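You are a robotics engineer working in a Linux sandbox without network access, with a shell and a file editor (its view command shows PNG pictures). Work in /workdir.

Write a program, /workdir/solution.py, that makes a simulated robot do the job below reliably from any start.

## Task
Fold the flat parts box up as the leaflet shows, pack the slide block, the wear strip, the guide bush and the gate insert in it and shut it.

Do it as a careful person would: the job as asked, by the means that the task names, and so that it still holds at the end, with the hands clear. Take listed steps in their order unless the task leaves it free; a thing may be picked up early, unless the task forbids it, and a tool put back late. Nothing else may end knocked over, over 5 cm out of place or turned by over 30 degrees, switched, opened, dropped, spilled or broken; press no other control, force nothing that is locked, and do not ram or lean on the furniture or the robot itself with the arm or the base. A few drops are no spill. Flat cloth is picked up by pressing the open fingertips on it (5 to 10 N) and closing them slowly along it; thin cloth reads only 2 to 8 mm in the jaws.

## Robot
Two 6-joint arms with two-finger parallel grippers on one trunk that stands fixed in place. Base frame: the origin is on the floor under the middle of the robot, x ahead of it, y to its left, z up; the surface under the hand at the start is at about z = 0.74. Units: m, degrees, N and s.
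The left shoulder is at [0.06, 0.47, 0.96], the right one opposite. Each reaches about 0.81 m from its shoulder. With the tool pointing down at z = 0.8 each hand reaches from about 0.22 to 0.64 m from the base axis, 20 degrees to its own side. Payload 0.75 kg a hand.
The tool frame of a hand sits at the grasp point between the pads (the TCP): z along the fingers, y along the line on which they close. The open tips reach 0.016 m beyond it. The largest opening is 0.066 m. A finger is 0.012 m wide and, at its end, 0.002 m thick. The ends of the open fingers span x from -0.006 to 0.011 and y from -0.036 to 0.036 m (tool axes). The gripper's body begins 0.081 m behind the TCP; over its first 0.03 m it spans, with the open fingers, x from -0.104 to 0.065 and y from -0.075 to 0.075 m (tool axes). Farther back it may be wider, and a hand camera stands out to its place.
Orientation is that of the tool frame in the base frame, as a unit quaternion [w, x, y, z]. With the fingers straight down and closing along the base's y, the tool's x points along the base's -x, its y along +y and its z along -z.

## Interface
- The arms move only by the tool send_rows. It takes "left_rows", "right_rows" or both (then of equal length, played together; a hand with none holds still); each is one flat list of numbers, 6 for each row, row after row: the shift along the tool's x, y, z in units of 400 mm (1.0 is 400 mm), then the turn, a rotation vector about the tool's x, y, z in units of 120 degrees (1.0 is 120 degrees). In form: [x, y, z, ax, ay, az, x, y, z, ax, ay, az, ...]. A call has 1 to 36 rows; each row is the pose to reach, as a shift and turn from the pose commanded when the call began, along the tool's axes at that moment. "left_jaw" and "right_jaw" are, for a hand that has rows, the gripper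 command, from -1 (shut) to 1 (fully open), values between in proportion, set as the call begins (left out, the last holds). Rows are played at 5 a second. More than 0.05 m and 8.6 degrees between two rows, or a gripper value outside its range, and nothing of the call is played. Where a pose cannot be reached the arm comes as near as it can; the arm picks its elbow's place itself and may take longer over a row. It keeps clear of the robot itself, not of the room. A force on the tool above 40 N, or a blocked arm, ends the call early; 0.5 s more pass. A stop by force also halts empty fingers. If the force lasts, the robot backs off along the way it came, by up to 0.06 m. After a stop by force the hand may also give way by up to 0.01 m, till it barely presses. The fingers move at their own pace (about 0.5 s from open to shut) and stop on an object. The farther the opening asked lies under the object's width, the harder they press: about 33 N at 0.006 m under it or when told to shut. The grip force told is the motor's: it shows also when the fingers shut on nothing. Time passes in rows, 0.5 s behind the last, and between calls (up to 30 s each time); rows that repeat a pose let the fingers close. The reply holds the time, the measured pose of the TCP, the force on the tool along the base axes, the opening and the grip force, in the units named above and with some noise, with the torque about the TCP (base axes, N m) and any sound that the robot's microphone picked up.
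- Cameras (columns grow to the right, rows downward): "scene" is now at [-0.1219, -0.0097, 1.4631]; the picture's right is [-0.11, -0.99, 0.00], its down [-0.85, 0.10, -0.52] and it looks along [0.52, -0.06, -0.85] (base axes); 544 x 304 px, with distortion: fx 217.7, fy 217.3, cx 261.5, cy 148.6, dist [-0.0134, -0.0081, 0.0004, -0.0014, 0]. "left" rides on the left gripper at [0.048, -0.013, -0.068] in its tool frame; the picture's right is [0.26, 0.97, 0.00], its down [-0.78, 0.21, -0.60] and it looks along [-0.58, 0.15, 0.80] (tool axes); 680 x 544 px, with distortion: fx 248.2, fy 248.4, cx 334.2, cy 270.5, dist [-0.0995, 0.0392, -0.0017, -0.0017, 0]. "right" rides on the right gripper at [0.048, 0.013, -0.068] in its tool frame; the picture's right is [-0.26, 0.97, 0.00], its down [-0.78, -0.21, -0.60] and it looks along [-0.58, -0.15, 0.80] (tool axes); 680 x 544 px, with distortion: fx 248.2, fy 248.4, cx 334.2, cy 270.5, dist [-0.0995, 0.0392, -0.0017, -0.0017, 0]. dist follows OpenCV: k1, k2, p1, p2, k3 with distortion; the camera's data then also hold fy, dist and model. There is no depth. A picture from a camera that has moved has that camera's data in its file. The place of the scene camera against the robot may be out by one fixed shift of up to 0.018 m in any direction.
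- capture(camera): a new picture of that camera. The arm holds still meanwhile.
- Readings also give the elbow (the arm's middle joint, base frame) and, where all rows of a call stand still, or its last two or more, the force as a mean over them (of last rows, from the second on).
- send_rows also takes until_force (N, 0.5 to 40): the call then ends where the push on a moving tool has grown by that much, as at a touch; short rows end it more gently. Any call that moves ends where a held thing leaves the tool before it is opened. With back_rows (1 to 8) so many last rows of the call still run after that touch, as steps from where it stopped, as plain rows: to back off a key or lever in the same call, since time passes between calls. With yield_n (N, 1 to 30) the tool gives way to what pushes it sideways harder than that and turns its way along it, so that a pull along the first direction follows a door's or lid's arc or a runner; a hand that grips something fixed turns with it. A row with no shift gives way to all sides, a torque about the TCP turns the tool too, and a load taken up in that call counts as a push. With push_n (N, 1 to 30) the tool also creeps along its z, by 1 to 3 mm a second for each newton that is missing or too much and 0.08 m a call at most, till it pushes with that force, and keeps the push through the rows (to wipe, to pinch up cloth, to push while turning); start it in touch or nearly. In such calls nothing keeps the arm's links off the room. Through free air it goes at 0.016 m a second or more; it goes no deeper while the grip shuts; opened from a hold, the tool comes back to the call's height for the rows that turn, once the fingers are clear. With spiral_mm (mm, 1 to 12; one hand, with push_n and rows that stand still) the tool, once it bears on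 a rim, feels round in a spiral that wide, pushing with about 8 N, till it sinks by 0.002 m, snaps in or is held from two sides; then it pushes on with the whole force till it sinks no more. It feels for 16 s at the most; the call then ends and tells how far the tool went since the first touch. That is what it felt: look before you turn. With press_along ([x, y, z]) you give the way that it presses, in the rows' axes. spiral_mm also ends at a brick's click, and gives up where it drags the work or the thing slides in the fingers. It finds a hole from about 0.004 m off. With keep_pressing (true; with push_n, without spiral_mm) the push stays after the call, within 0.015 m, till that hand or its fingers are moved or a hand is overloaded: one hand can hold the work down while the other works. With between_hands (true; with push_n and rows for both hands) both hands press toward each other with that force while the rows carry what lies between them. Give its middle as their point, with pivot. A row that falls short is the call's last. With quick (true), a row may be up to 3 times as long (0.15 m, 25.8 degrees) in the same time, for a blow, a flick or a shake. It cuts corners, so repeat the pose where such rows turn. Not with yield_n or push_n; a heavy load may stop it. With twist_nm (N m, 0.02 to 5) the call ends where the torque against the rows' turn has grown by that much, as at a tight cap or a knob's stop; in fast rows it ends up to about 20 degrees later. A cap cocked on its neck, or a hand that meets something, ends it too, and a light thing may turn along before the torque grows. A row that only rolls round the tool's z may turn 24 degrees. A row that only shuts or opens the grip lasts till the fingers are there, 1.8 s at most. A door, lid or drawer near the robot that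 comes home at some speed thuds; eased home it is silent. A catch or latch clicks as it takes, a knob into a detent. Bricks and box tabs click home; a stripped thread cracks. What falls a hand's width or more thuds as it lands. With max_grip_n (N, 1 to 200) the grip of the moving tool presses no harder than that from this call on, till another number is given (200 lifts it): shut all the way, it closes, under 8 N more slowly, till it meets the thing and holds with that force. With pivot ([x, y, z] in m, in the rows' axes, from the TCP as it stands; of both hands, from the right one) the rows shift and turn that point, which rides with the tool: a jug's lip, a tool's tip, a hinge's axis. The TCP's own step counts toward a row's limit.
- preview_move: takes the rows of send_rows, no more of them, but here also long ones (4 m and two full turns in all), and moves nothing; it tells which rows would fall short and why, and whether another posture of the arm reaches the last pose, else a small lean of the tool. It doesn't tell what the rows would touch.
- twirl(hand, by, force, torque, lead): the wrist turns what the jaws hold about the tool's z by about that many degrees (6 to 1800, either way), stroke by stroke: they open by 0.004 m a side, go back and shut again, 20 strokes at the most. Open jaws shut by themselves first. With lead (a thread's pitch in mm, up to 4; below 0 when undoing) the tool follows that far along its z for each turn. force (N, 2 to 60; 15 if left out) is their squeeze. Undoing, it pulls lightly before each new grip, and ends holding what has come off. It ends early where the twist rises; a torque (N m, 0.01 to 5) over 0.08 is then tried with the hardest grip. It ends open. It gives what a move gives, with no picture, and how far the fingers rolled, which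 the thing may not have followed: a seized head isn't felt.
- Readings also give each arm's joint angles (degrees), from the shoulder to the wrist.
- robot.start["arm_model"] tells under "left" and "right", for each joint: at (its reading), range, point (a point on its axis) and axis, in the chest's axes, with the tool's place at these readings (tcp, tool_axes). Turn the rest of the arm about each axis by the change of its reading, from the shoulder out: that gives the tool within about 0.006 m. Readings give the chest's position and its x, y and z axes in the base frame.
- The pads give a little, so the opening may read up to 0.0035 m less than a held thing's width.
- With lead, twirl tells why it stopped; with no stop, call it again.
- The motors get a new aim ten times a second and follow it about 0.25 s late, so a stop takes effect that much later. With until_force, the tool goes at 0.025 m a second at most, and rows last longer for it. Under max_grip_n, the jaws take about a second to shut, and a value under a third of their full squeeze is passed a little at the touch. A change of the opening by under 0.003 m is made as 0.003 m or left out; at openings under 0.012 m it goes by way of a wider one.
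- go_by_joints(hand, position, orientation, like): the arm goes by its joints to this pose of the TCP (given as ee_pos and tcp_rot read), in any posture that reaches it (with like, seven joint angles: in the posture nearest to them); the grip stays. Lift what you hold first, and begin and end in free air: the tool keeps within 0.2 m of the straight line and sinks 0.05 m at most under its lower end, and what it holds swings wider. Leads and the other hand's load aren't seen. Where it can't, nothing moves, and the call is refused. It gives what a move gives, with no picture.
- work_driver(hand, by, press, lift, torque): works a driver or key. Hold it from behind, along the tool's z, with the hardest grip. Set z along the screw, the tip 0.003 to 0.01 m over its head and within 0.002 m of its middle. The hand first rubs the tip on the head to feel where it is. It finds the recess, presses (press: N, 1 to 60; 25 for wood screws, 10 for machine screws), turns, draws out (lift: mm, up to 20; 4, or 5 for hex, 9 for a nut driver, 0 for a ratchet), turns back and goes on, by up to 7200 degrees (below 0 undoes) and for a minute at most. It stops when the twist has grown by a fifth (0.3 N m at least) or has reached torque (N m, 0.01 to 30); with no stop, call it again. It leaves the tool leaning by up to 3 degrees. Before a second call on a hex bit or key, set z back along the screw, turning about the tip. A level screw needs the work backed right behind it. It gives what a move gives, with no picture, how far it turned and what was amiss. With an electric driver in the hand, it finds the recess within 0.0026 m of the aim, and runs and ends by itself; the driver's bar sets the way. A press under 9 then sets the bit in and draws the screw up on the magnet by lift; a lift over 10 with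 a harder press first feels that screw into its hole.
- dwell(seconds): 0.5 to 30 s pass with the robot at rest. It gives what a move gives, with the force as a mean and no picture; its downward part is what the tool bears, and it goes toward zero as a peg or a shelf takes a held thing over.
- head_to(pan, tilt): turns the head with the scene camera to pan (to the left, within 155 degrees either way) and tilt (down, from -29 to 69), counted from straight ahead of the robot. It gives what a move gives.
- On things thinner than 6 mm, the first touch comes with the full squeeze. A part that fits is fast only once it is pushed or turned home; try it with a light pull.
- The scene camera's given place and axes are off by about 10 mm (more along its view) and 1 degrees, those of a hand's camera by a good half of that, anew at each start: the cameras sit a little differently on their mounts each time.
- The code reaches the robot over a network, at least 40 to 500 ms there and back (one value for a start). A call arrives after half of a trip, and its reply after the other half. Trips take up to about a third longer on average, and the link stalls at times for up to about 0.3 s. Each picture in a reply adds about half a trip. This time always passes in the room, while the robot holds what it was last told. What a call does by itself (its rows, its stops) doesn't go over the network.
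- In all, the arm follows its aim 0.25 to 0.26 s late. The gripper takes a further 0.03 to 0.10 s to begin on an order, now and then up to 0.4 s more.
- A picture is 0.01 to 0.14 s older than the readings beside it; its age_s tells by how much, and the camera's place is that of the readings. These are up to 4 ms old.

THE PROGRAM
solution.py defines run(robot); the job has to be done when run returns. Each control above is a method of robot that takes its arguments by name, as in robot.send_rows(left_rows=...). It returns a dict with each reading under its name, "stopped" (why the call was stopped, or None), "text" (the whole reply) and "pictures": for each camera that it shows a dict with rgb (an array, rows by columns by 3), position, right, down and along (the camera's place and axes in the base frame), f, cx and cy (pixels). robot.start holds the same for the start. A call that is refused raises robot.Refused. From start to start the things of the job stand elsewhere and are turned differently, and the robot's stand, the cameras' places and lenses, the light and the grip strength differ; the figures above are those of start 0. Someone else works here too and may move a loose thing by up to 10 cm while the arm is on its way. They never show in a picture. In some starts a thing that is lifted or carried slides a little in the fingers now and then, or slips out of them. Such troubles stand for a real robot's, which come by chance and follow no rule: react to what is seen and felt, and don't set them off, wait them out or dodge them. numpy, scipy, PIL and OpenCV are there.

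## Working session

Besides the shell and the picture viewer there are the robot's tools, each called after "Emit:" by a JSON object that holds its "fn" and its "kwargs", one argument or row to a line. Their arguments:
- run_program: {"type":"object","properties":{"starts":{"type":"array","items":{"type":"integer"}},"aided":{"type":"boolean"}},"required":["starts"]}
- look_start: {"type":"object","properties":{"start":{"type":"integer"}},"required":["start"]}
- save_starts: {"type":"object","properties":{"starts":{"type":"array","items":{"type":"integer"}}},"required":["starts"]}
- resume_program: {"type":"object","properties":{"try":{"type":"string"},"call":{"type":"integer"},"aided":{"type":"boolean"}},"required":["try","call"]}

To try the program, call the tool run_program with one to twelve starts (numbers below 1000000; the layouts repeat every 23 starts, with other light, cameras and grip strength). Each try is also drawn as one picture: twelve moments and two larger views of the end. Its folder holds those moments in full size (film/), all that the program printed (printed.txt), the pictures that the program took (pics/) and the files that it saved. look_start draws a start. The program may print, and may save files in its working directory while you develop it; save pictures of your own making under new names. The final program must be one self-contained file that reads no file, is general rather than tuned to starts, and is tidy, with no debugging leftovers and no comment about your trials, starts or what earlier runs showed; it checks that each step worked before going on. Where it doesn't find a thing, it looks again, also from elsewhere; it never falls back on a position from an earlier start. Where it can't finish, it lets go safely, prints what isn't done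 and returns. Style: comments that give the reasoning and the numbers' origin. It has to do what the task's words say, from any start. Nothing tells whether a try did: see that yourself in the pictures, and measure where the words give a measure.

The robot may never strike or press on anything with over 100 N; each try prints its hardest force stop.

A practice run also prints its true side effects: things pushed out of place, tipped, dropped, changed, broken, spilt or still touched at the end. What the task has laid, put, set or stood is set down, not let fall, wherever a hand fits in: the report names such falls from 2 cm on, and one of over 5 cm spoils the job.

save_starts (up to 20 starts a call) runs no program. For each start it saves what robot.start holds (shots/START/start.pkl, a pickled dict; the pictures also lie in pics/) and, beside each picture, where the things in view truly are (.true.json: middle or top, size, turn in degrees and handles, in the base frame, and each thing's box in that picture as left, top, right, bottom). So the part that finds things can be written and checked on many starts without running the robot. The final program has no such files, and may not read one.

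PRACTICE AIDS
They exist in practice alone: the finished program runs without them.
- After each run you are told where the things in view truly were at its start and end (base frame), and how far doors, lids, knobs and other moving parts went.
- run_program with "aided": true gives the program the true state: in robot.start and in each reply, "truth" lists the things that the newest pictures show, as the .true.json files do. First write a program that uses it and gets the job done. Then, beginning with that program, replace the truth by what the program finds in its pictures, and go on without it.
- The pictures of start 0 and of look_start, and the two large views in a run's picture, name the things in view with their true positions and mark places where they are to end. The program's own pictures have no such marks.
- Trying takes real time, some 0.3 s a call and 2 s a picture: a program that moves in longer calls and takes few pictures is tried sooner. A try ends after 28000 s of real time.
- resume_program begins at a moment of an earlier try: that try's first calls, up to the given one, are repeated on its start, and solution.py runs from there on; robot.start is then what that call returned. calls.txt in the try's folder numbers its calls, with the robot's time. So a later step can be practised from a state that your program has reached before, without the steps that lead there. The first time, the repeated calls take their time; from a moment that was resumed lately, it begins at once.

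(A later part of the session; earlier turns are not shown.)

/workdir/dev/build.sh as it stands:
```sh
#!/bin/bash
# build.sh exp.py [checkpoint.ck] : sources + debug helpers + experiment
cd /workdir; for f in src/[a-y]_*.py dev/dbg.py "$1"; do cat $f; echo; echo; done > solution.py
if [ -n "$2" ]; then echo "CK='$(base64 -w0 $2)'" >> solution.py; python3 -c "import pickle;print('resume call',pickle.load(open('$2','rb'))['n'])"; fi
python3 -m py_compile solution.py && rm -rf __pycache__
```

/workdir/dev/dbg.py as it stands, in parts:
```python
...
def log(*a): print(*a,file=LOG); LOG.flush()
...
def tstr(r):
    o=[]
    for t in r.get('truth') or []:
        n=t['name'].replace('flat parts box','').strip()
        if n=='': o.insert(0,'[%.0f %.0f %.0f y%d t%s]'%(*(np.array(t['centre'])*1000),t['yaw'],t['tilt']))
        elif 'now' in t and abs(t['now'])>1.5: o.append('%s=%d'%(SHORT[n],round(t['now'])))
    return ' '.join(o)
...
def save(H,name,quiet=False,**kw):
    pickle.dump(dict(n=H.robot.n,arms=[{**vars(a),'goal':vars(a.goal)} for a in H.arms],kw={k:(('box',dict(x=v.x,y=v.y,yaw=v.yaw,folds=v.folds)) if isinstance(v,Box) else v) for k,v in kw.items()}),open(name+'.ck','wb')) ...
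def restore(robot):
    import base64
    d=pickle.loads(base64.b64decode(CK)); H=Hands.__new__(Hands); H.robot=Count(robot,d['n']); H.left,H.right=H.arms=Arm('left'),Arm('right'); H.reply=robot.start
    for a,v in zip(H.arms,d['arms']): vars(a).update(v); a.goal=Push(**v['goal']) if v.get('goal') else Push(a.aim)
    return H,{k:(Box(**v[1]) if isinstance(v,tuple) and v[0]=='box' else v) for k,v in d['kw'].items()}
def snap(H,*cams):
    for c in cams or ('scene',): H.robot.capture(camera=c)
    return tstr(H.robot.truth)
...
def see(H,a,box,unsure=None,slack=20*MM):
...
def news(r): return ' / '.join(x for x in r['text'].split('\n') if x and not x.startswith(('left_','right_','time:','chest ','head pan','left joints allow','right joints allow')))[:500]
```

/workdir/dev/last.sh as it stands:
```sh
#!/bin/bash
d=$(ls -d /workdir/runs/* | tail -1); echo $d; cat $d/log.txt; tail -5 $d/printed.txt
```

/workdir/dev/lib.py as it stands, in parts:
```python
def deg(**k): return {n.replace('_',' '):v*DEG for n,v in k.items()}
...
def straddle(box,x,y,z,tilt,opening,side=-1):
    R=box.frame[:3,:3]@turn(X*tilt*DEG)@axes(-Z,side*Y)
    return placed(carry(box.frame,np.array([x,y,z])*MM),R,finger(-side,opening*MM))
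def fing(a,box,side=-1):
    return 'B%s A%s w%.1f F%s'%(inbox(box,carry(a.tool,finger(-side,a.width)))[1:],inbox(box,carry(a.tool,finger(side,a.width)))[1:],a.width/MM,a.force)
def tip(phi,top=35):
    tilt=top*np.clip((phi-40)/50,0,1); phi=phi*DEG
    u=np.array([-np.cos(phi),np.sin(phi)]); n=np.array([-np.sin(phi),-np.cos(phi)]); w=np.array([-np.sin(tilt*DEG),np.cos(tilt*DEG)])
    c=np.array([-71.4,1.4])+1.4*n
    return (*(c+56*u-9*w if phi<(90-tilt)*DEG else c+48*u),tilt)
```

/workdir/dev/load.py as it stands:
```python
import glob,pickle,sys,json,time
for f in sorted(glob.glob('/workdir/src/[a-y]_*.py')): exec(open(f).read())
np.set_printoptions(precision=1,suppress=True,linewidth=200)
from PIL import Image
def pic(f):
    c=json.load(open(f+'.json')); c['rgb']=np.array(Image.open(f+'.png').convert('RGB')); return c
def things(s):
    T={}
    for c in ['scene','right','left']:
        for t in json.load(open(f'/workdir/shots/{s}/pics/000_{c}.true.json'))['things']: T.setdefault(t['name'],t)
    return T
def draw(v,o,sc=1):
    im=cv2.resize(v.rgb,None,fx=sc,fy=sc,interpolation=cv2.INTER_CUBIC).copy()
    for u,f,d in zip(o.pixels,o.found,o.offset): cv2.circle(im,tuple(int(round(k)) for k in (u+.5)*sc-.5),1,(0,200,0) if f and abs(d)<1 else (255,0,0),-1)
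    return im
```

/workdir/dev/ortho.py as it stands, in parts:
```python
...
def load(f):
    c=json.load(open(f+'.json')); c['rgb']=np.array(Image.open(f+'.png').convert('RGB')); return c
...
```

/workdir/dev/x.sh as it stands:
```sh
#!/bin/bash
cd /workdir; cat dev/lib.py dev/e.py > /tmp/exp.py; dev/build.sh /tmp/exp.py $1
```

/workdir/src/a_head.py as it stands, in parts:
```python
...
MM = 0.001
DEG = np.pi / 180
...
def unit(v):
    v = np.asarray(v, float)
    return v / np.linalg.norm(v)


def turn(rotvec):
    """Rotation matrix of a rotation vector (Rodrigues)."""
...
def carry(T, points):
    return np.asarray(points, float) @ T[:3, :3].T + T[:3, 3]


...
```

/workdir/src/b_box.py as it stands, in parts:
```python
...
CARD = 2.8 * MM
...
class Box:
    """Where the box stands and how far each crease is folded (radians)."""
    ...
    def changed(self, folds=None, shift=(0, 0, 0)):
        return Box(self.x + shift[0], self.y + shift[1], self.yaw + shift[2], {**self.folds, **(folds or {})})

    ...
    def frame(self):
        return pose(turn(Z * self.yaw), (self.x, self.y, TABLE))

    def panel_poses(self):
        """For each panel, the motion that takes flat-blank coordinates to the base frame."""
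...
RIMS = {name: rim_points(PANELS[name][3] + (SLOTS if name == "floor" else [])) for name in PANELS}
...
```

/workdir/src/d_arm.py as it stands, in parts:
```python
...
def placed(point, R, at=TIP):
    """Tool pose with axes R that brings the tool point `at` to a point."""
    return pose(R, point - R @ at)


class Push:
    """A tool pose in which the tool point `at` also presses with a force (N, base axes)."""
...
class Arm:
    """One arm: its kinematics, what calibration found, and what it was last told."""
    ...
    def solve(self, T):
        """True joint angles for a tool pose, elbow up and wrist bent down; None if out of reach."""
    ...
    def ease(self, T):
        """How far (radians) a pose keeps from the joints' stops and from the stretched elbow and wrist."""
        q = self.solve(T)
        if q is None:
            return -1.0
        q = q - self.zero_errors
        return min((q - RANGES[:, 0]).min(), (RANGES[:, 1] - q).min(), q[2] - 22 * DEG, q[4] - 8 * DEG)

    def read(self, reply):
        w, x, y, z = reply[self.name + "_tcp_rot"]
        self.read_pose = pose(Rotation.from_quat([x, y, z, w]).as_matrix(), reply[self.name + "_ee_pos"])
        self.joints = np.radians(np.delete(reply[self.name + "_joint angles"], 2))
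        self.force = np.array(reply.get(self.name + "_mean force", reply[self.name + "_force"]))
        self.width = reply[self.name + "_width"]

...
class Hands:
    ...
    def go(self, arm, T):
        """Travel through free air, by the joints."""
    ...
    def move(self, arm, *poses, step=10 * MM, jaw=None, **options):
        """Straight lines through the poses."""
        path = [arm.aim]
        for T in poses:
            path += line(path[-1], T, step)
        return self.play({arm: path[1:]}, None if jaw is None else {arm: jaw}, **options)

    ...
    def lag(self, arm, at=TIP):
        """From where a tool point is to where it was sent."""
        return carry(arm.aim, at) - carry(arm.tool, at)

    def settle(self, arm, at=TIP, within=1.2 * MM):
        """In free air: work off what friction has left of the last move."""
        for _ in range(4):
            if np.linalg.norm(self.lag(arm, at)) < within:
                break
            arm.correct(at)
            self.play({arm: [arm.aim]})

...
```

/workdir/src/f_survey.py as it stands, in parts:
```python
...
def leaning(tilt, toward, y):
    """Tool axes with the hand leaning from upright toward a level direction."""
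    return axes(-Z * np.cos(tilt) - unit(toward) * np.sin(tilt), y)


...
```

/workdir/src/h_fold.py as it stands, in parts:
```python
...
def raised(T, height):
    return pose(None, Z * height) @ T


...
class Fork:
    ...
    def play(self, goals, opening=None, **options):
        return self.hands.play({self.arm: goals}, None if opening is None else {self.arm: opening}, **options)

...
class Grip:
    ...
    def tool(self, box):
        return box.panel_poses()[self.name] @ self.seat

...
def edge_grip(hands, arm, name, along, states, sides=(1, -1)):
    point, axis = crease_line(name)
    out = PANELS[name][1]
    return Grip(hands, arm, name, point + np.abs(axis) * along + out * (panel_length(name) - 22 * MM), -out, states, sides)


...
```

Emit:
{"fn": "resume_program", "kwargs": {
  "try": "032_start0",
  "call": 268,
  "aided": true
}}

```text
start 0: the program crashed; ended at 450 s after 30 calls; force stops 1, the hardest at 42 N; side effects: rb inner is still touched; rb left side is still touched; picture: runs/039_start0/film.png
truly, at the start (base frame, m): flat parts box middle [0.352, -0.146, 0.741], turned -98.0 degrees; slide block middle [0.473, 0.059, 0.761], turned 160.0 degrees; flat parts box inside top [0.354, -0.146, 0.743], turned -98.0 degrees; wear strip middle [0.417, 0.172, 0.76], turned 160.0 degrees; guide bush middle [0.387, 0.091, 0.761], turned 160.0 degrees; gate insert middle [0.503, 0.14, 0.76], turned 160.0 degrees; flat parts box right side middle [0.336, -0.261, 0.741], turned to 0.0 degrees (shut 90.0, open 0.0); flat parts box back wall middle [0.448, -0.159, 0.741], turned to -0.0 degrees (shut 90.0, open 0.0); flat parts box right back ear middle [0.431, -0.274, 0.741], turned to 0.0 degrees (shut 90.0, open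 0.0); flat parts box front wall middle [0.257, -0.132, 0.741], turned to -0.0 degrees (shut 90.0, open 0.0); flat parts box right front ear middle [0.239, -0.247, 0.741], turned to -0.0 degrees (shut 90.0, open 0.0); grey kit board middle [0.449, 0.123, 0.746], turned 160.0 degrees; flat parts box wall top middle [0.23, -0.128, 0.741], turned to -0.0 degrees (shut 90.0, open 0.0); flat parts box left side middle [0.369, -0.031, 0.741], turned to 0.0 degrees (shut 90.0, open 0.0); flat parts box lid middle [0.538, -0.172, 0.741], turned to 0.0 degrees (shut 90.0, open 0.0); flat parts box right lid wing middle [0.526, -0.277, 0.741], turned to 0.0 degrees (shut 90.0, open 0.0)
truly, at the end (base frame, m): flat parts box middle [0.37, -0.198, 0.741], turned -93.0 degrees; slide block middle [0.473, 0.059, 0.761], turned 160.0 degrees; wear strip middle [0.417, 0.172, 0.76], turned 160.0 degrees; guide bush middle [0.387, 0.091, 0.761], turned 160.0 degrees; gate insert middle [0.503, 0.14, 0.76], turned 160.0 degrees; flat parts box left side middle [0.375, -0.1, 0.765], turned to 74.5 degrees (shut 90.0, open 0.0); flat parts box inner wall middle [0.328, -0.195, 0.802], turned to 66.0 degrees (shut 90.0, open 0.0); flat parts box wall top middle [0.303, -0.194, 0.794], turned to 8.2 degrees (shut 90.0, open 0.0); flat parts box front wall middle [0.301, -0.194, 0.766], turned to 94.4 degrees (shut 90.0, open 0.0); flat parts box right front ear middle [0.307, -0.265, 0.773], turned to 106.2 degrees (shut 90.0, open 0.0); flat parts box left front ear middle [0.314, -0.124, 0.773], turned to 106.1 degrees (shut 90.0, open 0.0); flat parts box left back ear middle [0.446, -0.13, 0.772], turned to 82.6 degrees (shut 90.0, open 0.0); flat parts box right side middle [0.365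, -0.295, 0.765], turned to 74.6 degrees (shut 90.0, open 0.0); flat parts box back wall middle [0.467, -0.202, 0.741], turned to 0.1 degrees (shut 90.0, open 0.0); flat parts box right back ear middle [0.438, -0.273, 0.772], turned to 83.2 degrees (shut 90.0, open 0.0); flat parts box left lid wing middle [0.566, -0.102, 0.742], turned to 1.4 degrees (shut 90.0, open 0.0)
truly, parts that move: flat parts box right side turns from 90 (shut) to 0 (open) degrees: 0 at the start, 0 to 74.6 on the way, 74.6 at the end; flat parts box back wall turns from 90 (shut) to 0 (open) degrees: -0 at the start, -0 to 4.2 on the way, 0.1 at the end; flat parts box right back ear turns from 90 (shut) to 0 (open) degrees: 0 at the start, 0 to 83.2 on the way, 83.2 at the end; flat parts box front wall turns from 90 (shut) to 0 (open) degrees: -0 at the start, -0 to 94.4 on the way, 94.4 at the end; flat parts box right front ear turns from 90 (shut) to 0 (open) degrees: -0 at the start, -0 to 106.2 on the way, 106.2 at the end; flat parts box wall top turns from 90 (shut) to 0 (open) degrees: -0 at the start, -0 to 8.3 on the way, 8.2 at the end; flat parts box left side turns from 90 (shut) to 0 (open) degrees: 0 at the start, 0 to 75.2 on the way, 74.5 at the end; flat parts box lid turns from 90 (shut) to 0 (open) degrees: 0 at the start, 0 to 0 on the way, 0 at the end
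Traceback (most recent call last):
  File "solution.py", line 1182, in run
    st(*[(y,z-9*k/6,35-35*k/6,34) for k in range(1,7)],f=1)
    ~~^^^^^^^^^^^^^^^^^^^^^^^^^^^^^^^^^^^^^^^^^^^^^^^^^^^^^
  File "solution.py", line 1176, in st
    assert H.play({a:[Push(straddle(box,x,*w),Yb*f) for w in a_]},None if jaw is None else {a:jaw*MM},**o); log(snap(H,'right'),fing(a,box),H.lag(l)/MM,news(H.reply))
           ~~~~~~^^^^^^^^^^^^^^^^^^^^^^^^^^^^^^^^^^^^^^^^^^^^^^^^^^^^^^^^^^^^^^^^^^^^^^^^^^^^^^^^^^^^^^^^^
AssertionError
```

```bash
cd /workdir; dev/last.sh | head -70; ls runs/039_start0/pics/*.png | xargs -n1 basename | tr '\n' ' '
```

```text
/workdir/runs/039_start0
left ease 4.772726073140798
   grip width 1.8 [-10.4  15.7   2.2] [ 0.   0.4 -0.6]
seen [350.1 -203.0 y-95.2] RS=73 LS=73 WT=5 IW=72 RBE=83 LBE=83 RFE=83 LFE=83 fit 0.76 | true [358 -203 742 y-95 t0] LS=72 LBE=83 LFE=84 IW=72 RFE=83 WT=5 RS=72
  ck 279
[ 0.  -0.5  0.1]
   grip width 1.8 [ 0.1 -0.3  3.8] [0.3 2.2 2. ]
[379 -198 754 y-94 t6] LS=63 IW=87 WT=7 RFE=83 FW=32 LBE=83 LFE=84 RS=72 BW=4 RBE=83 [-15.6  -6.1   4.5] [ 7.1 -7.8  0.2] [-21.9 -12.4  -0.3]
seen [356.4 -199.8 y-94.8] RS=73 LS=73 FW=17 WT=6 IW=70 RBE=83 LBE=83 RFE=83 LFE=84 fit 0.90 | true [364 -200 741 y-95 t0] LS=72 LBE=83 LFE=84 IW=72 RFE=83 WT=6 FW=15 RS=72
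  ck 290
CHECKPOINT up 290 t=436
B[-131.2    6.7] A[-65.4   6.9] w65.8 F[1.4 2.5 4. ]
[368 -198 741 y-94 t0] LS=72 IW=68 WT=5 FW=85 RFE=92 LBE=83 LFE=92 RS=71 RBE=83 B[-73.3  49.8] A[-19.1  87.6] w66.1 F[-3.3  1.7  5.1] [-8.8 -4.7  0.3] 
CHECKPOINT upright 295 t=446
[370 -199 742 y-93 t0] LS=73 IW=67 WT=4 FW=85 RFE=90 LBE=83 LFE=90 RS=72 RBE=83 B[-70.1  50.8] A[-42.2  70.7] w34.3 F[0.9 0.6 4.6] [-8.8 -4.3  0.2] 
   STOP stops so far: 1, the hardest at 42 N / stopped in row 6 (right hand): the force on the tool passed its limit at 42 N (the readings are from after the stop); the commanded pose is now the measured one
    ~~^^^^^^^^^^^^^^^^^^^^^^^^^^^^^^^^^^^^^^^^^^^^^^^^^^^^^
  File "solution.py", line 1176, in st
    assert H.play({a:[Push(straddle(box,x,*w),Yb*f) for w in a_]},None if jaw is None else {a:jaw*MM},**o); log(snap(H,'right'),fing(a,box),H.lag(l)/MM,news(H.reply))
           ~~~~~~^^^^^^^^^^^^^^^^^^^^^^^^^^^^^^^^^^^^^^^^^^^^^^^^^^^^^^^^^^^^^^^^^^^^^^^^^^^^^^^^^^^^^^^^^
AssertionError
317_right.png 328_right.png 335_right.png 340_right.png 345_right.png 347_right.png 
```

```bash
cd /workdir
cat > /tmp/t.py <<'EOF'
exec(open('/workdir/dev/load.py').read()); exec(open('/workdir/dev/lib.py').read())
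l=Arm('left'); r=Arm('right')
def balls(T,w):
    B=[(0,y,-100,26) for y in (-50,-25,0,25,50)]+[(-50,0,-110,30),(-78,0,-110,30),(45,0,-88,25)]+[(0,0,z,40) for z in (-140,-180,-220)]
    B+=[(x,s*(w/2+d),z,d) for s in (1,-1) for x,z,d in ((3,10,4),(2,-5,8),(0,-25,13),(0,-50,18),(0,-70,20))]
    B=np.array(B)*MM; return carry(T,B[:,:3]),B[:,3]
def gap(T,w,U,v):
    (p,a),(q,b)=balls(T,w),balls(U,v); return (np.linalg.norm(p[:,None]-q,axis=2)-a[:,None]-b).min()/MM
def rimgap(T,w,box,names):
    P=box.panel_poses(); q=np.vstack([carry(P[n],RIMS[n][0]) for n in names]); p,a=balls(T,w)
    return (np.linalg.norm(p[:,None]-q,axis=2)-a[:,None]).min()/MM
base=deg(left_side=73,right_side=73,left_back_ear=83,right_back_ear=83,left_front_ear=83,right_front_ear=83)
for st in ((.35,-.2,-95),(.35,-.2,-85),(.34,-.2,-88)):
  b=Box(st[0],st[1],st[2]*DEG,base); print(st)
  for x in (20,45):
   R=[(straddle(b,x,*tip(ph),66),66) for ph in (30,60,90)]+[(straddle(b,x,-73,49,35,34),34),(straddle(b,x,-73,40,0,34),34),(straddle(b,x,-73,15,0,10),10)]
   S=[b.changed(s) for s in (deg(top=5,inner=92),deg(front=65,top=8,inner=52))]
   g=edge_grip(None,r,'inner',(x+10)*MM,S,(1,)); g2=edge_grip(None,r,'inner',(x+10)*MM,S,(-1,))
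   for px,py in ((-45,35),(-45,20),(-35,35)):
    p=carry(b.frame,[px*MM,py*MM,CARD]); to=unit((l.shoulder-p)*[1,1,0])
    for swing in (0,20):
     d=turn(-Z*swing*DEG)@to
     for t in range(20,50,2):
        T=placed(p,leaning(t*DEG,d,np.cross(d,Z)))
        if l.ease(T)>7*DEG: break
     else: continue
     w=20
     print('  x',x,'pin',px,py,'swing',swing,'lean',t,'D405 z %.0f'%(carry(T,[-.08,0,-.11])[2]/MM-740),'straddle',np.array([gap(T,w,U,v) for U,v in R]),'pull',np.array([gap(T,w,k.tool(S[1]),2) for k in (g,g2)]),'%.0f %.0f'%(g.ease/DEG,g2.ease/DEG),
        'box',np.array([rimgap(T,w,b.changed(f),['left side','left back ear','left front ear','inner']) for f in ({},deg(left_side=90,left_back_ear=83),deg(front=90,top=5,inner=72))]))
EOF
python3 /tmp/t.py
```

```text
(0.35, -0.2, -95)
  x 20 pin -45 20 swing 0 lean 42 D405 z 152 straddle [ 7.6 33.5 44.4 45.5  5.4 -1.3] pull [  6.1 -27.9] 30 30 box [ -7.5 -13.9 -12.5]
  x 45 pin -45 20 swing 0 lean 42 D405 z 152 straddle [19.9 42.6 52.6 53.6 11.5 12.6] pull [ 28.9 -11.4] 28 28 box [ -7.5 -13.9 -12.5]
(0.35, -0.2, -85)
  x 20 pin -45 35 swing 0 lean 42 D405 z 152 straddle [24.  47.8 59.9 64.8 23.5 10.8] pull [ 18.  -15.1] 30 30 box [ -6.6 -14.3  -6.7]
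  x 20 pin -45 20 swing 0 lean 38 D405 z 153 straddle [11.9 36.3 45.8 51.7 12.4  0.4] pull [  3.7 -26.6] 30 30 box [ -2.  -11.7 -16. ]
  x 20 pin -45 20 swing 20 lean 44 D405 z 151 straddle [44.4 56.5 61.6 79.4 18.2 28.8] pull [ 19.7 -16.1] 30 30 box [ -2.2 -15.7  -2.2]
  x 45 pin -45 35 swing 0 lean 42 D405 z 152 straddle [37.5 58.6 71.  74.1 28.9 26.6] pull [38.4 -1.3] 28 29 box [ -6.6 -14.3  -6.7]
  x 45 pin -45 20 swing 0 lean 38 D405 z 153 straddle [26.1 47.2 58.6 61.2 15.6 16.9] pull [ 24.8 -14.6] 28 29 box [ -2.  -11.7 -16. ]
  x 45 pin -45 20 swing 20 lean 44 D405 z 151 straddle [53.6 64.1 83.1 94.9 25.9 35.7] pull [41.6  0.8] 28 29 box [ -2.2 -15.7  -2.2]
(0.34, -0.2, -88)
  x 20 pin -45 35 swing 0 lean 40 D405 z 153 straddle [19.3 43.6 56.8 61.1 23.2  5.6] pull [ 15. -16.] 29 29 box [ -4.7 -13.   -6.9]
  x 20 pin -45 35 swing 20 lean 48 D405 z 149 straddle [54.8 71.5 77.  93.4 32.6 41.8] pull [35.2 -1.2] 29 29 box [ -9.1 -16.1  -9.1]
  x 20 pin -45 20 swing 0 lean 36 D405 z 154 straddle [ 7.4 32.3 42.8 48.3 11.4 -4.7] pull [  0.9 -26.3] 29 29 box [ -0.3 -10.5 -14.4]
  x 20 pin -45 20 swing 20 lean 42 D405 z 152 straddle [38.1 51.7 56.8 75.3 16.4 26. ] pull [ 14.8 -19.7] 29 29 box [ -1.2 -14.3  -1.2]
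  x 45 pin -45 35 swing 0 lean 40 D405 z 153 straddle [31.9 53.4 66.1 69.5 28.3 20.5] pull [34.6 -4.3] 27 28 box [ -4.7 -13.   -6.9]
  x 45 pin -45 35 swing 20 lean 48 D405 z 149 straddle [ 68.7  79.3  98.  105.6  41.8  50.9] pull [56.3 15.7] 27 28 box [ -9.1 -16.1  -9.1]
  x 45 pin -45 20 swing 0 lean 36 D405 z 154 straddle [20.4 42.1 53.9 56.7 15.7 10.7] pull [ 21.1 -17.2] 27 28 box [ -0.3 -10.5 -14.4]
  x 45 pin -45 20 swing 20 lean 42 D405 z 152 straddle [51.2 61.6 78.1 88.6 22.8 33. ] pull [36.4 -4. ] 27 28 box [ -1.2 -14.3  -1.2]
```

```bash
cd /workdir; cat >> dev/lib.py <<'EOF'
def edge_press(H,l,box,press=15,along=0.,lean=26,opening=46):
    Rb=box.frame[:3,:3]
    R=Rb@leaning(lean*DEG,-X,Y)
    if R[:,0]@Rb[:,0]<0: R=Rb@leaning(lean*DEG,-X,-Y)
    def T(angle): return placed(carry(box.changed({'left side':angle}).panel_poses()['left side'],[-.1407,along,CARD/2]),R)
    a0=box.folds['left side']; log('press ease',l.ease(T(a0))/DEG,l.ease(T(90*DEG))/DEG,l.solve(T(a0))/DEG)
    H.go(l,raised(T(a0),.06)); H.move(l,raised(T(a0),.006),jaw=opening*MM,step=15*MM); H.settle(l); log('  before',H.lag(l)/MM)
    H.play({l:[T(a0),Push(T(a0),-3*Z),Push(T(a0),-4*Z)]+[Push(T(t),-5*Z) for t in np.linspace(a0,89*DEG,4)]+[Push(T(89*DEG),-press*Z)]*2})
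    log('  pressed',H.lag(l)/MM,l.force,snap(H,'left'))
    return box.changed({'left side':89*DEG})
EOF
cat > dev/e.py <<'EOF'
def run(robot):
    H,kw=restore(robot); box=kw['box']; a=H.right; l=H.left
    x=12
    H.go(a,raised(straddle(box,x,-135,0,0,66),.12))
    box=edge_press(H,l,box)
    box=see(H,a,box)
    save(H,'held',box=box)
    Yb=box.frame[:3,1]
    H.move(a,straddle(box,x,-146,60,3,66),straddle(box,x,-144,35,3,66),straddle(box,x,-135,6,3,66),step=15*MM); H.settle(a); log(fing(a,box))
    def st(*a_,jaw=None,f=0,d=0,**o):
        assert H.play({a:[Push(straddle(box,x,*w),Yb*f-Z*d) for w in a_]},None if jaw is None else {a:jaw*MM},**o); log(snap(H,'right'),fing(a,box),H.lag(l)/MM,news(H.reply))
    st((-134,0,3,66),(-131,0,3,66),(-128,0,3,66),(-128,0,3,66),f=3,d=2)
    def tip2(ph):
        y,z,t=tip(ph); return y-.5,z+9*np.clip(1-ph/40,0,1)-1.4*np.clip(1-ph/40,0,1),max(t,3)
    st(*[(*tip2(ph),66) for ph in np.arange(0,31,3)],f=3)
    st(*[(*tip2(ph),66) for ph in np.arange(34,87,4)],f=1.5)
    y,z,_=tip(86)
    save(H,'upright',box=box)
    st(*[(y,z,35,w) for w in (40,34)],jaw=34,f=1)
    assert a.width<.04
    st(*[(y,z-4*k/6,35-20*k/6,34) for k in range(1,7)],f=1)
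    st(*[(y,z-4-5*k/6,15-15*k/6,34) for k in range(1,7)],f=1)
    st(*[(y,z,0,24) for z in (38,33,28)],jaw=24,f=1)
    st(*[(y,z,0,15) for z in (25,22,18)],jaw=15,f=1)
    save(H,'hook',box=box)
    st(*[(-72.8,15,0,10)]*5,jaw=0,max_grip_n=15)
    st(*[(-72.8,15,0,10)]*5,jaw=0,max_grip_n=200)
    save(H,'squeezed',box=box)
EOF
dev/x.sh runs/032_start0/hem.ck
```

```text
resume call 268
```

Emit:
{"fn": "resume_program", "kwargs": {
  "try": "032_start0",
  "call": 268,
  "aided": true
}}

```text
start 0: the program ran to its end; ended at 448 s after 31 calls; force stops 0; side effects: none; picture: runs/040_start0/film.png
truly, at the start (base frame, m): flat parts box middle [0.352, -0.146, 0.741], turned -98.0 degrees; slide block middle [0.473, 0.059, 0.761], turned 160.0 degrees; flat parts box inside top [0.354, -0.146, 0.743], turned -98.0 degrees; wear strip middle [0.417, 0.172, 0.76], turned 160.0 degrees; guide bush middle [0.387, 0.091, 0.761], turned 160.0 degrees; gate insert middle [0.503, 0.14, 0.76], turned 160.0 degrees; flat parts box right side middle [0.336, -0.261, 0.741], turned to 0.0 degrees (shut 90.0, open 0.0); flat parts box back wall middle [0.448, -0.159, 0.741], turned to -0.0 degrees (shut 90.0, open 0.0); flat parts box right back ear middle [0.431, -0.274, 0.741], turned to 0.0 degrees (shut 90.0, open 0.0); flat parts box front wall middle [0.257, -0.132, 0.741], turned to -0.0 degrees (shut 90.0, open 0.0); flat parts box right front ear middle [0.239, -0.247, 0.741], turned to -0.0 degrees (shut 90.0, open 0.0); grey kit board middle [0.449, 0.123, 0.746], turned 160.0 degrees; flat parts box wall top middle [0.23, -0.128, 0.741], turned to -0.0 degrees (shut 90.0, open 0.0); flat parts box left side middle [0.369, -0.031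, 0.741], turned to 0.0 degrees (shut 90.0, open 0.0); flat parts box lid middle [0.538, -0.172, 0.741], turned to 0.0 degrees (shut 90.0, open 0.0); flat parts box right lid wing middle [0.526, -0.277, 0.741], turned to 0.0 degrees (shut 90.0, open 0.0)
truly, at the end (base frame, m): flat parts box middle [0.398, -0.221, 0.742], turned -87.0 degrees; slide block middle [0.473, 0.059, 0.761], turned 160.0 degrees; flat parts box inside top [0.399, -0.221, 0.743], turned -87.0 degrees; wear strip middle [0.417, 0.172, 0.76], turned 160.0 degrees; guide bush middle [0.387, 0.091, 0.761], turned 160.0 degrees; gate insert middle [0.503, 0.14, 0.76], turned 160.0 degrees; flat parts box inner wall middle [0.266, -0.228, 0.767], turned to 72.0 degrees (shut 90.0, open 0.0); flat parts box front wall middle [0.302, -0.226, 0.742], turned to 0.9 degrees (shut 90.0, open 0.0); flat parts box wall top middle [0.274, -0.227, 0.743], turned to 5.4 degrees (shut 90.0, open 0.0); flat parts box left side middle [0.392, -0.114, 0.76], turned to 50.0 degrees (shut 90.0, open 0.0); flat parts box left front ear middle [0.322, -0.14, 0.779], turned to 83.2 degrees (shut 90.0, open 0.0); flat parts box right front ear middle [0.329, -0.296, 0.774], turned to 82.6 degrees (shut 90.0, open 0.0); flat parts box left back ear middle [0.465, -0.131, 0.778], turned to 82.4 degrees (shut 90.0, open 0.0); flat parts box right side middle [0.403, -0.32, 0.765], turned to 71.9 degrees (shut 90.0, open 0.0); flat parts box back wall middle [0.494, -0.216, 0.742], turned to -0.2 degrees (shut 90.0, open 0.0); flat parts box right back ear middle [0.473, -0.291, 0.773], turned to 83.1 degrees (shut 90.0, open 0.0)
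truly, parts that move: flat parts box right side turns from 90 (shut) to 0 (open) degrees: 0 at the start, 0 to 71.9 on the way, 71.9 at the end; flat parts box back wall turns from 90 (shut) to 0 (open) degrees: -0 at the start, -0.2 to 3 on the way, -0.2 at the end; flat parts box right back ear turns from 90 (shut) to 0 (open) degrees: 0 at the start, 0 to 83.2 on the way, 83.1 at the end; flat parts box front wall turns from 90 (shut) to 0 (open) degrees: -0 at the start, -0 to 3.9 on the way, 0.9 at the end; flat parts box right front ear turns from 90 (shut) to 0 (open) degrees: -0 at the start, -0 to 82.8 on the way, 82.6 at the end; flat parts box wall top turns from 90 (shut) to 0 (open) degrees: -0 at the start, -0 to 6.4 on the way, 5.4 at the end; flat parts box left side turns from 90 (shut) to 0 (open) degrees: 0 at the start, 0 to 74.3 on the way, 50 at the end; flat parts box lid turns from 90 (shut) to 0 (open) degrees: 0 at the start, 0 to 0 on the way, 0 at the end
```

```bash
cd /workdir; dev/last.sh | head -70; ls runs/040_start0/pics/*.png | xargs -n1 basename | tr '\n' ' '
```

```text
/workdir/runs/040_start0
press ease 15.334343030838204 12.713891604398773 [ 56.5  55.2  54.4  20.7  51.6 130.6]
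  before [ 0.3 -0.1 -0.6]
  pressed [ -6.5 -21.4  26.6] [ 1.  -0.6  3.7] [357 -225 745 y-96 t2] LS=32 LBE=83 LFE=84 IW=72 RFE=83 WT=5 RS=72
seen [350.7 -223.0 y-96.2] RS=74 LS=89 WT=4 IW=70 RBE=83 LBE=83 RFE=83 LFE=83 fit 0.51 | true [357 -225 745 y-96 t2] LS=32 LBE=83 LFE=84 IW=72 RFE=83 WT=5 RS=72
  CHEAT [350.3 -223.5 y-96.3] RS=73 LS=30 WT=4 IW=71 RBE=83 LBE=83 RFE=84 LFE=83 fit 0.83
  ck 278
CHECKPOINT held 278 t=421
   STOP right hand out of reach, approached as far as the arm can: row 10 (row 10: the arm would meet the robot's body; short by 0.005 m and 0.0 degrees)
B[-136.3   10.1] A[-70.5  13.5] w65.8 F[-3.5 -5.4  3.9]
[367 -225 742 y-94 t0] WT=6 IW=74 LS=27 RFE=83 LBE=83 LFE=84 RS=72 RBE=83 B[-119.3    1.2] A[-53.4   5.7] w66.1 F[-7.1 -7.1  2.7] [ -8.7 -24.5  29.1] 
[378 -226 757 y-91 t10] FW=3 IW=74 WT=6 LS=36 RFE=83 LFE=83 LBE=83 RS=72 BW=3 RBE=83 B[-109.8   24.2] A[-44.2  29.2] w65.8 F[-1.5 -0.2 -8.7] [ -7.8 -24.3  29.5] 
[415 -227 760 y-84 t12] IW=86 LS=39 WT=6 FW=4 LFE=83 RFE=83 LBE=82 RS=72 BW=3 RBE=83 B[-69.5  52.7] A[-14.3  88.5] w65.8 F[0.  0.4 2.9] [ -7.1 -23.8  30.1] 
CHECKPOINT upright 285 t=434
[422 -222 751 y-84 t5] IW=79 LS=49 WT=6 LFE=83 FW=2 RFE=83 LBE=82 RS=72 BW=3 RBE=83 B[-69.1  53.1] A[-41.6  72.8] w33.9 F[1.  1.6 2.8] [ -4.4 -22.2  30.1] 
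[398 -221 742 y-87 t0] LS=50 IW=72 WT=5 LFE=83 RFE=83 LBE=82 RS=72 RBE=83 B[-68.7  49.3] A[-36.1  58.7] w33.9 F[-4.1 -6.   0.6] [ -4.2 -22.3  30.5] 
[398 -221 742 y-87 t0] LS=50 IW=72 WT=5 LFE=83 RFE=83 LBE=82 RS=72 RBE=83 B[-69.2  43.3] A[-35.3  43.9] w33.9 F[-5.6 -6.1  2. ] [ -4.  -22.7  30.8] 
[398 -221 742 y-87 t0] IW=72 LS=50 WT=5 LFE=83 RFE=83 LBE=82 RS=72 RBE=83 B[-69.1  32.3] A[-45.3  32.8] w23.8 F[2.1 1.  4.8] [ -3.9 -22.7  31.1] 
[398 -221 742 y-87 t0] IW=72 WT=5 LS=50 LFE=83 RFE=83 LBE=82 RS=72 RBE=83 B[-70.   20.6] A[-55.   20.8] w15.0 F[-0.2 -1.7  4. ] [ -3.8 -22.8  31.6] 
CHECKPOINT hook 295 t=444
[398 -221 742 y-87 t0] IW=72 WT=5 LS=50 LFE=83 RFE=83 LBE=82 RS=72 RBE=83 B[-63.9  17.2] A[-63.9  17.2] w0.0 F[-1.2 -1.7  3.3] [ -3.7 -22.9  31.9] 
[398 -221 742 y-87 t0] IW=72 WT=5 LS=50 LFE=83 RFE=83 LBE=82 RS=72 RBE=83 B[-63.9  17.1] A[-63.9  17.1] w0.0 F[-0.6 -0.8  3.6] [ -3.3 -22.9  32.1] 
CHECKPOINT squeezed 299 t=448
317_right.png 325_left.png 327_right.png 330_right.png 333_right.png 335_right.png 337_right.png 339_right.png 341_right.png 343_right.png 345_right.png 347_right.png 349_right.png 
```

```bash
cd /workdir; wc -l src/* dev/*.py; ls runs | tail -5
```

```text
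   82 src/a_head.py
  122 src/b_box.py
  108 src/c_view.py
  230 src/d_arm.py
  162 src/e_see.py
   73 src/f_survey.py
   73 src/g_follow.py
  173 src/h_fold.py
   41 dev/armfit.py
   39 dev/base0.py
   78 dev/dbg.py
   28 dev/e.py
   28 dev/fit0.py
   45 dev/kin.py
   46 dev/lib.py
   15 dev/load.py
   15 dev/mont.py
  109 dev/old_fold.py
   14 dev/ortho.py
   14 dev/util0.py
 1495 total
036_start0
037_start0
038_start0
039_start0
040_start0
```

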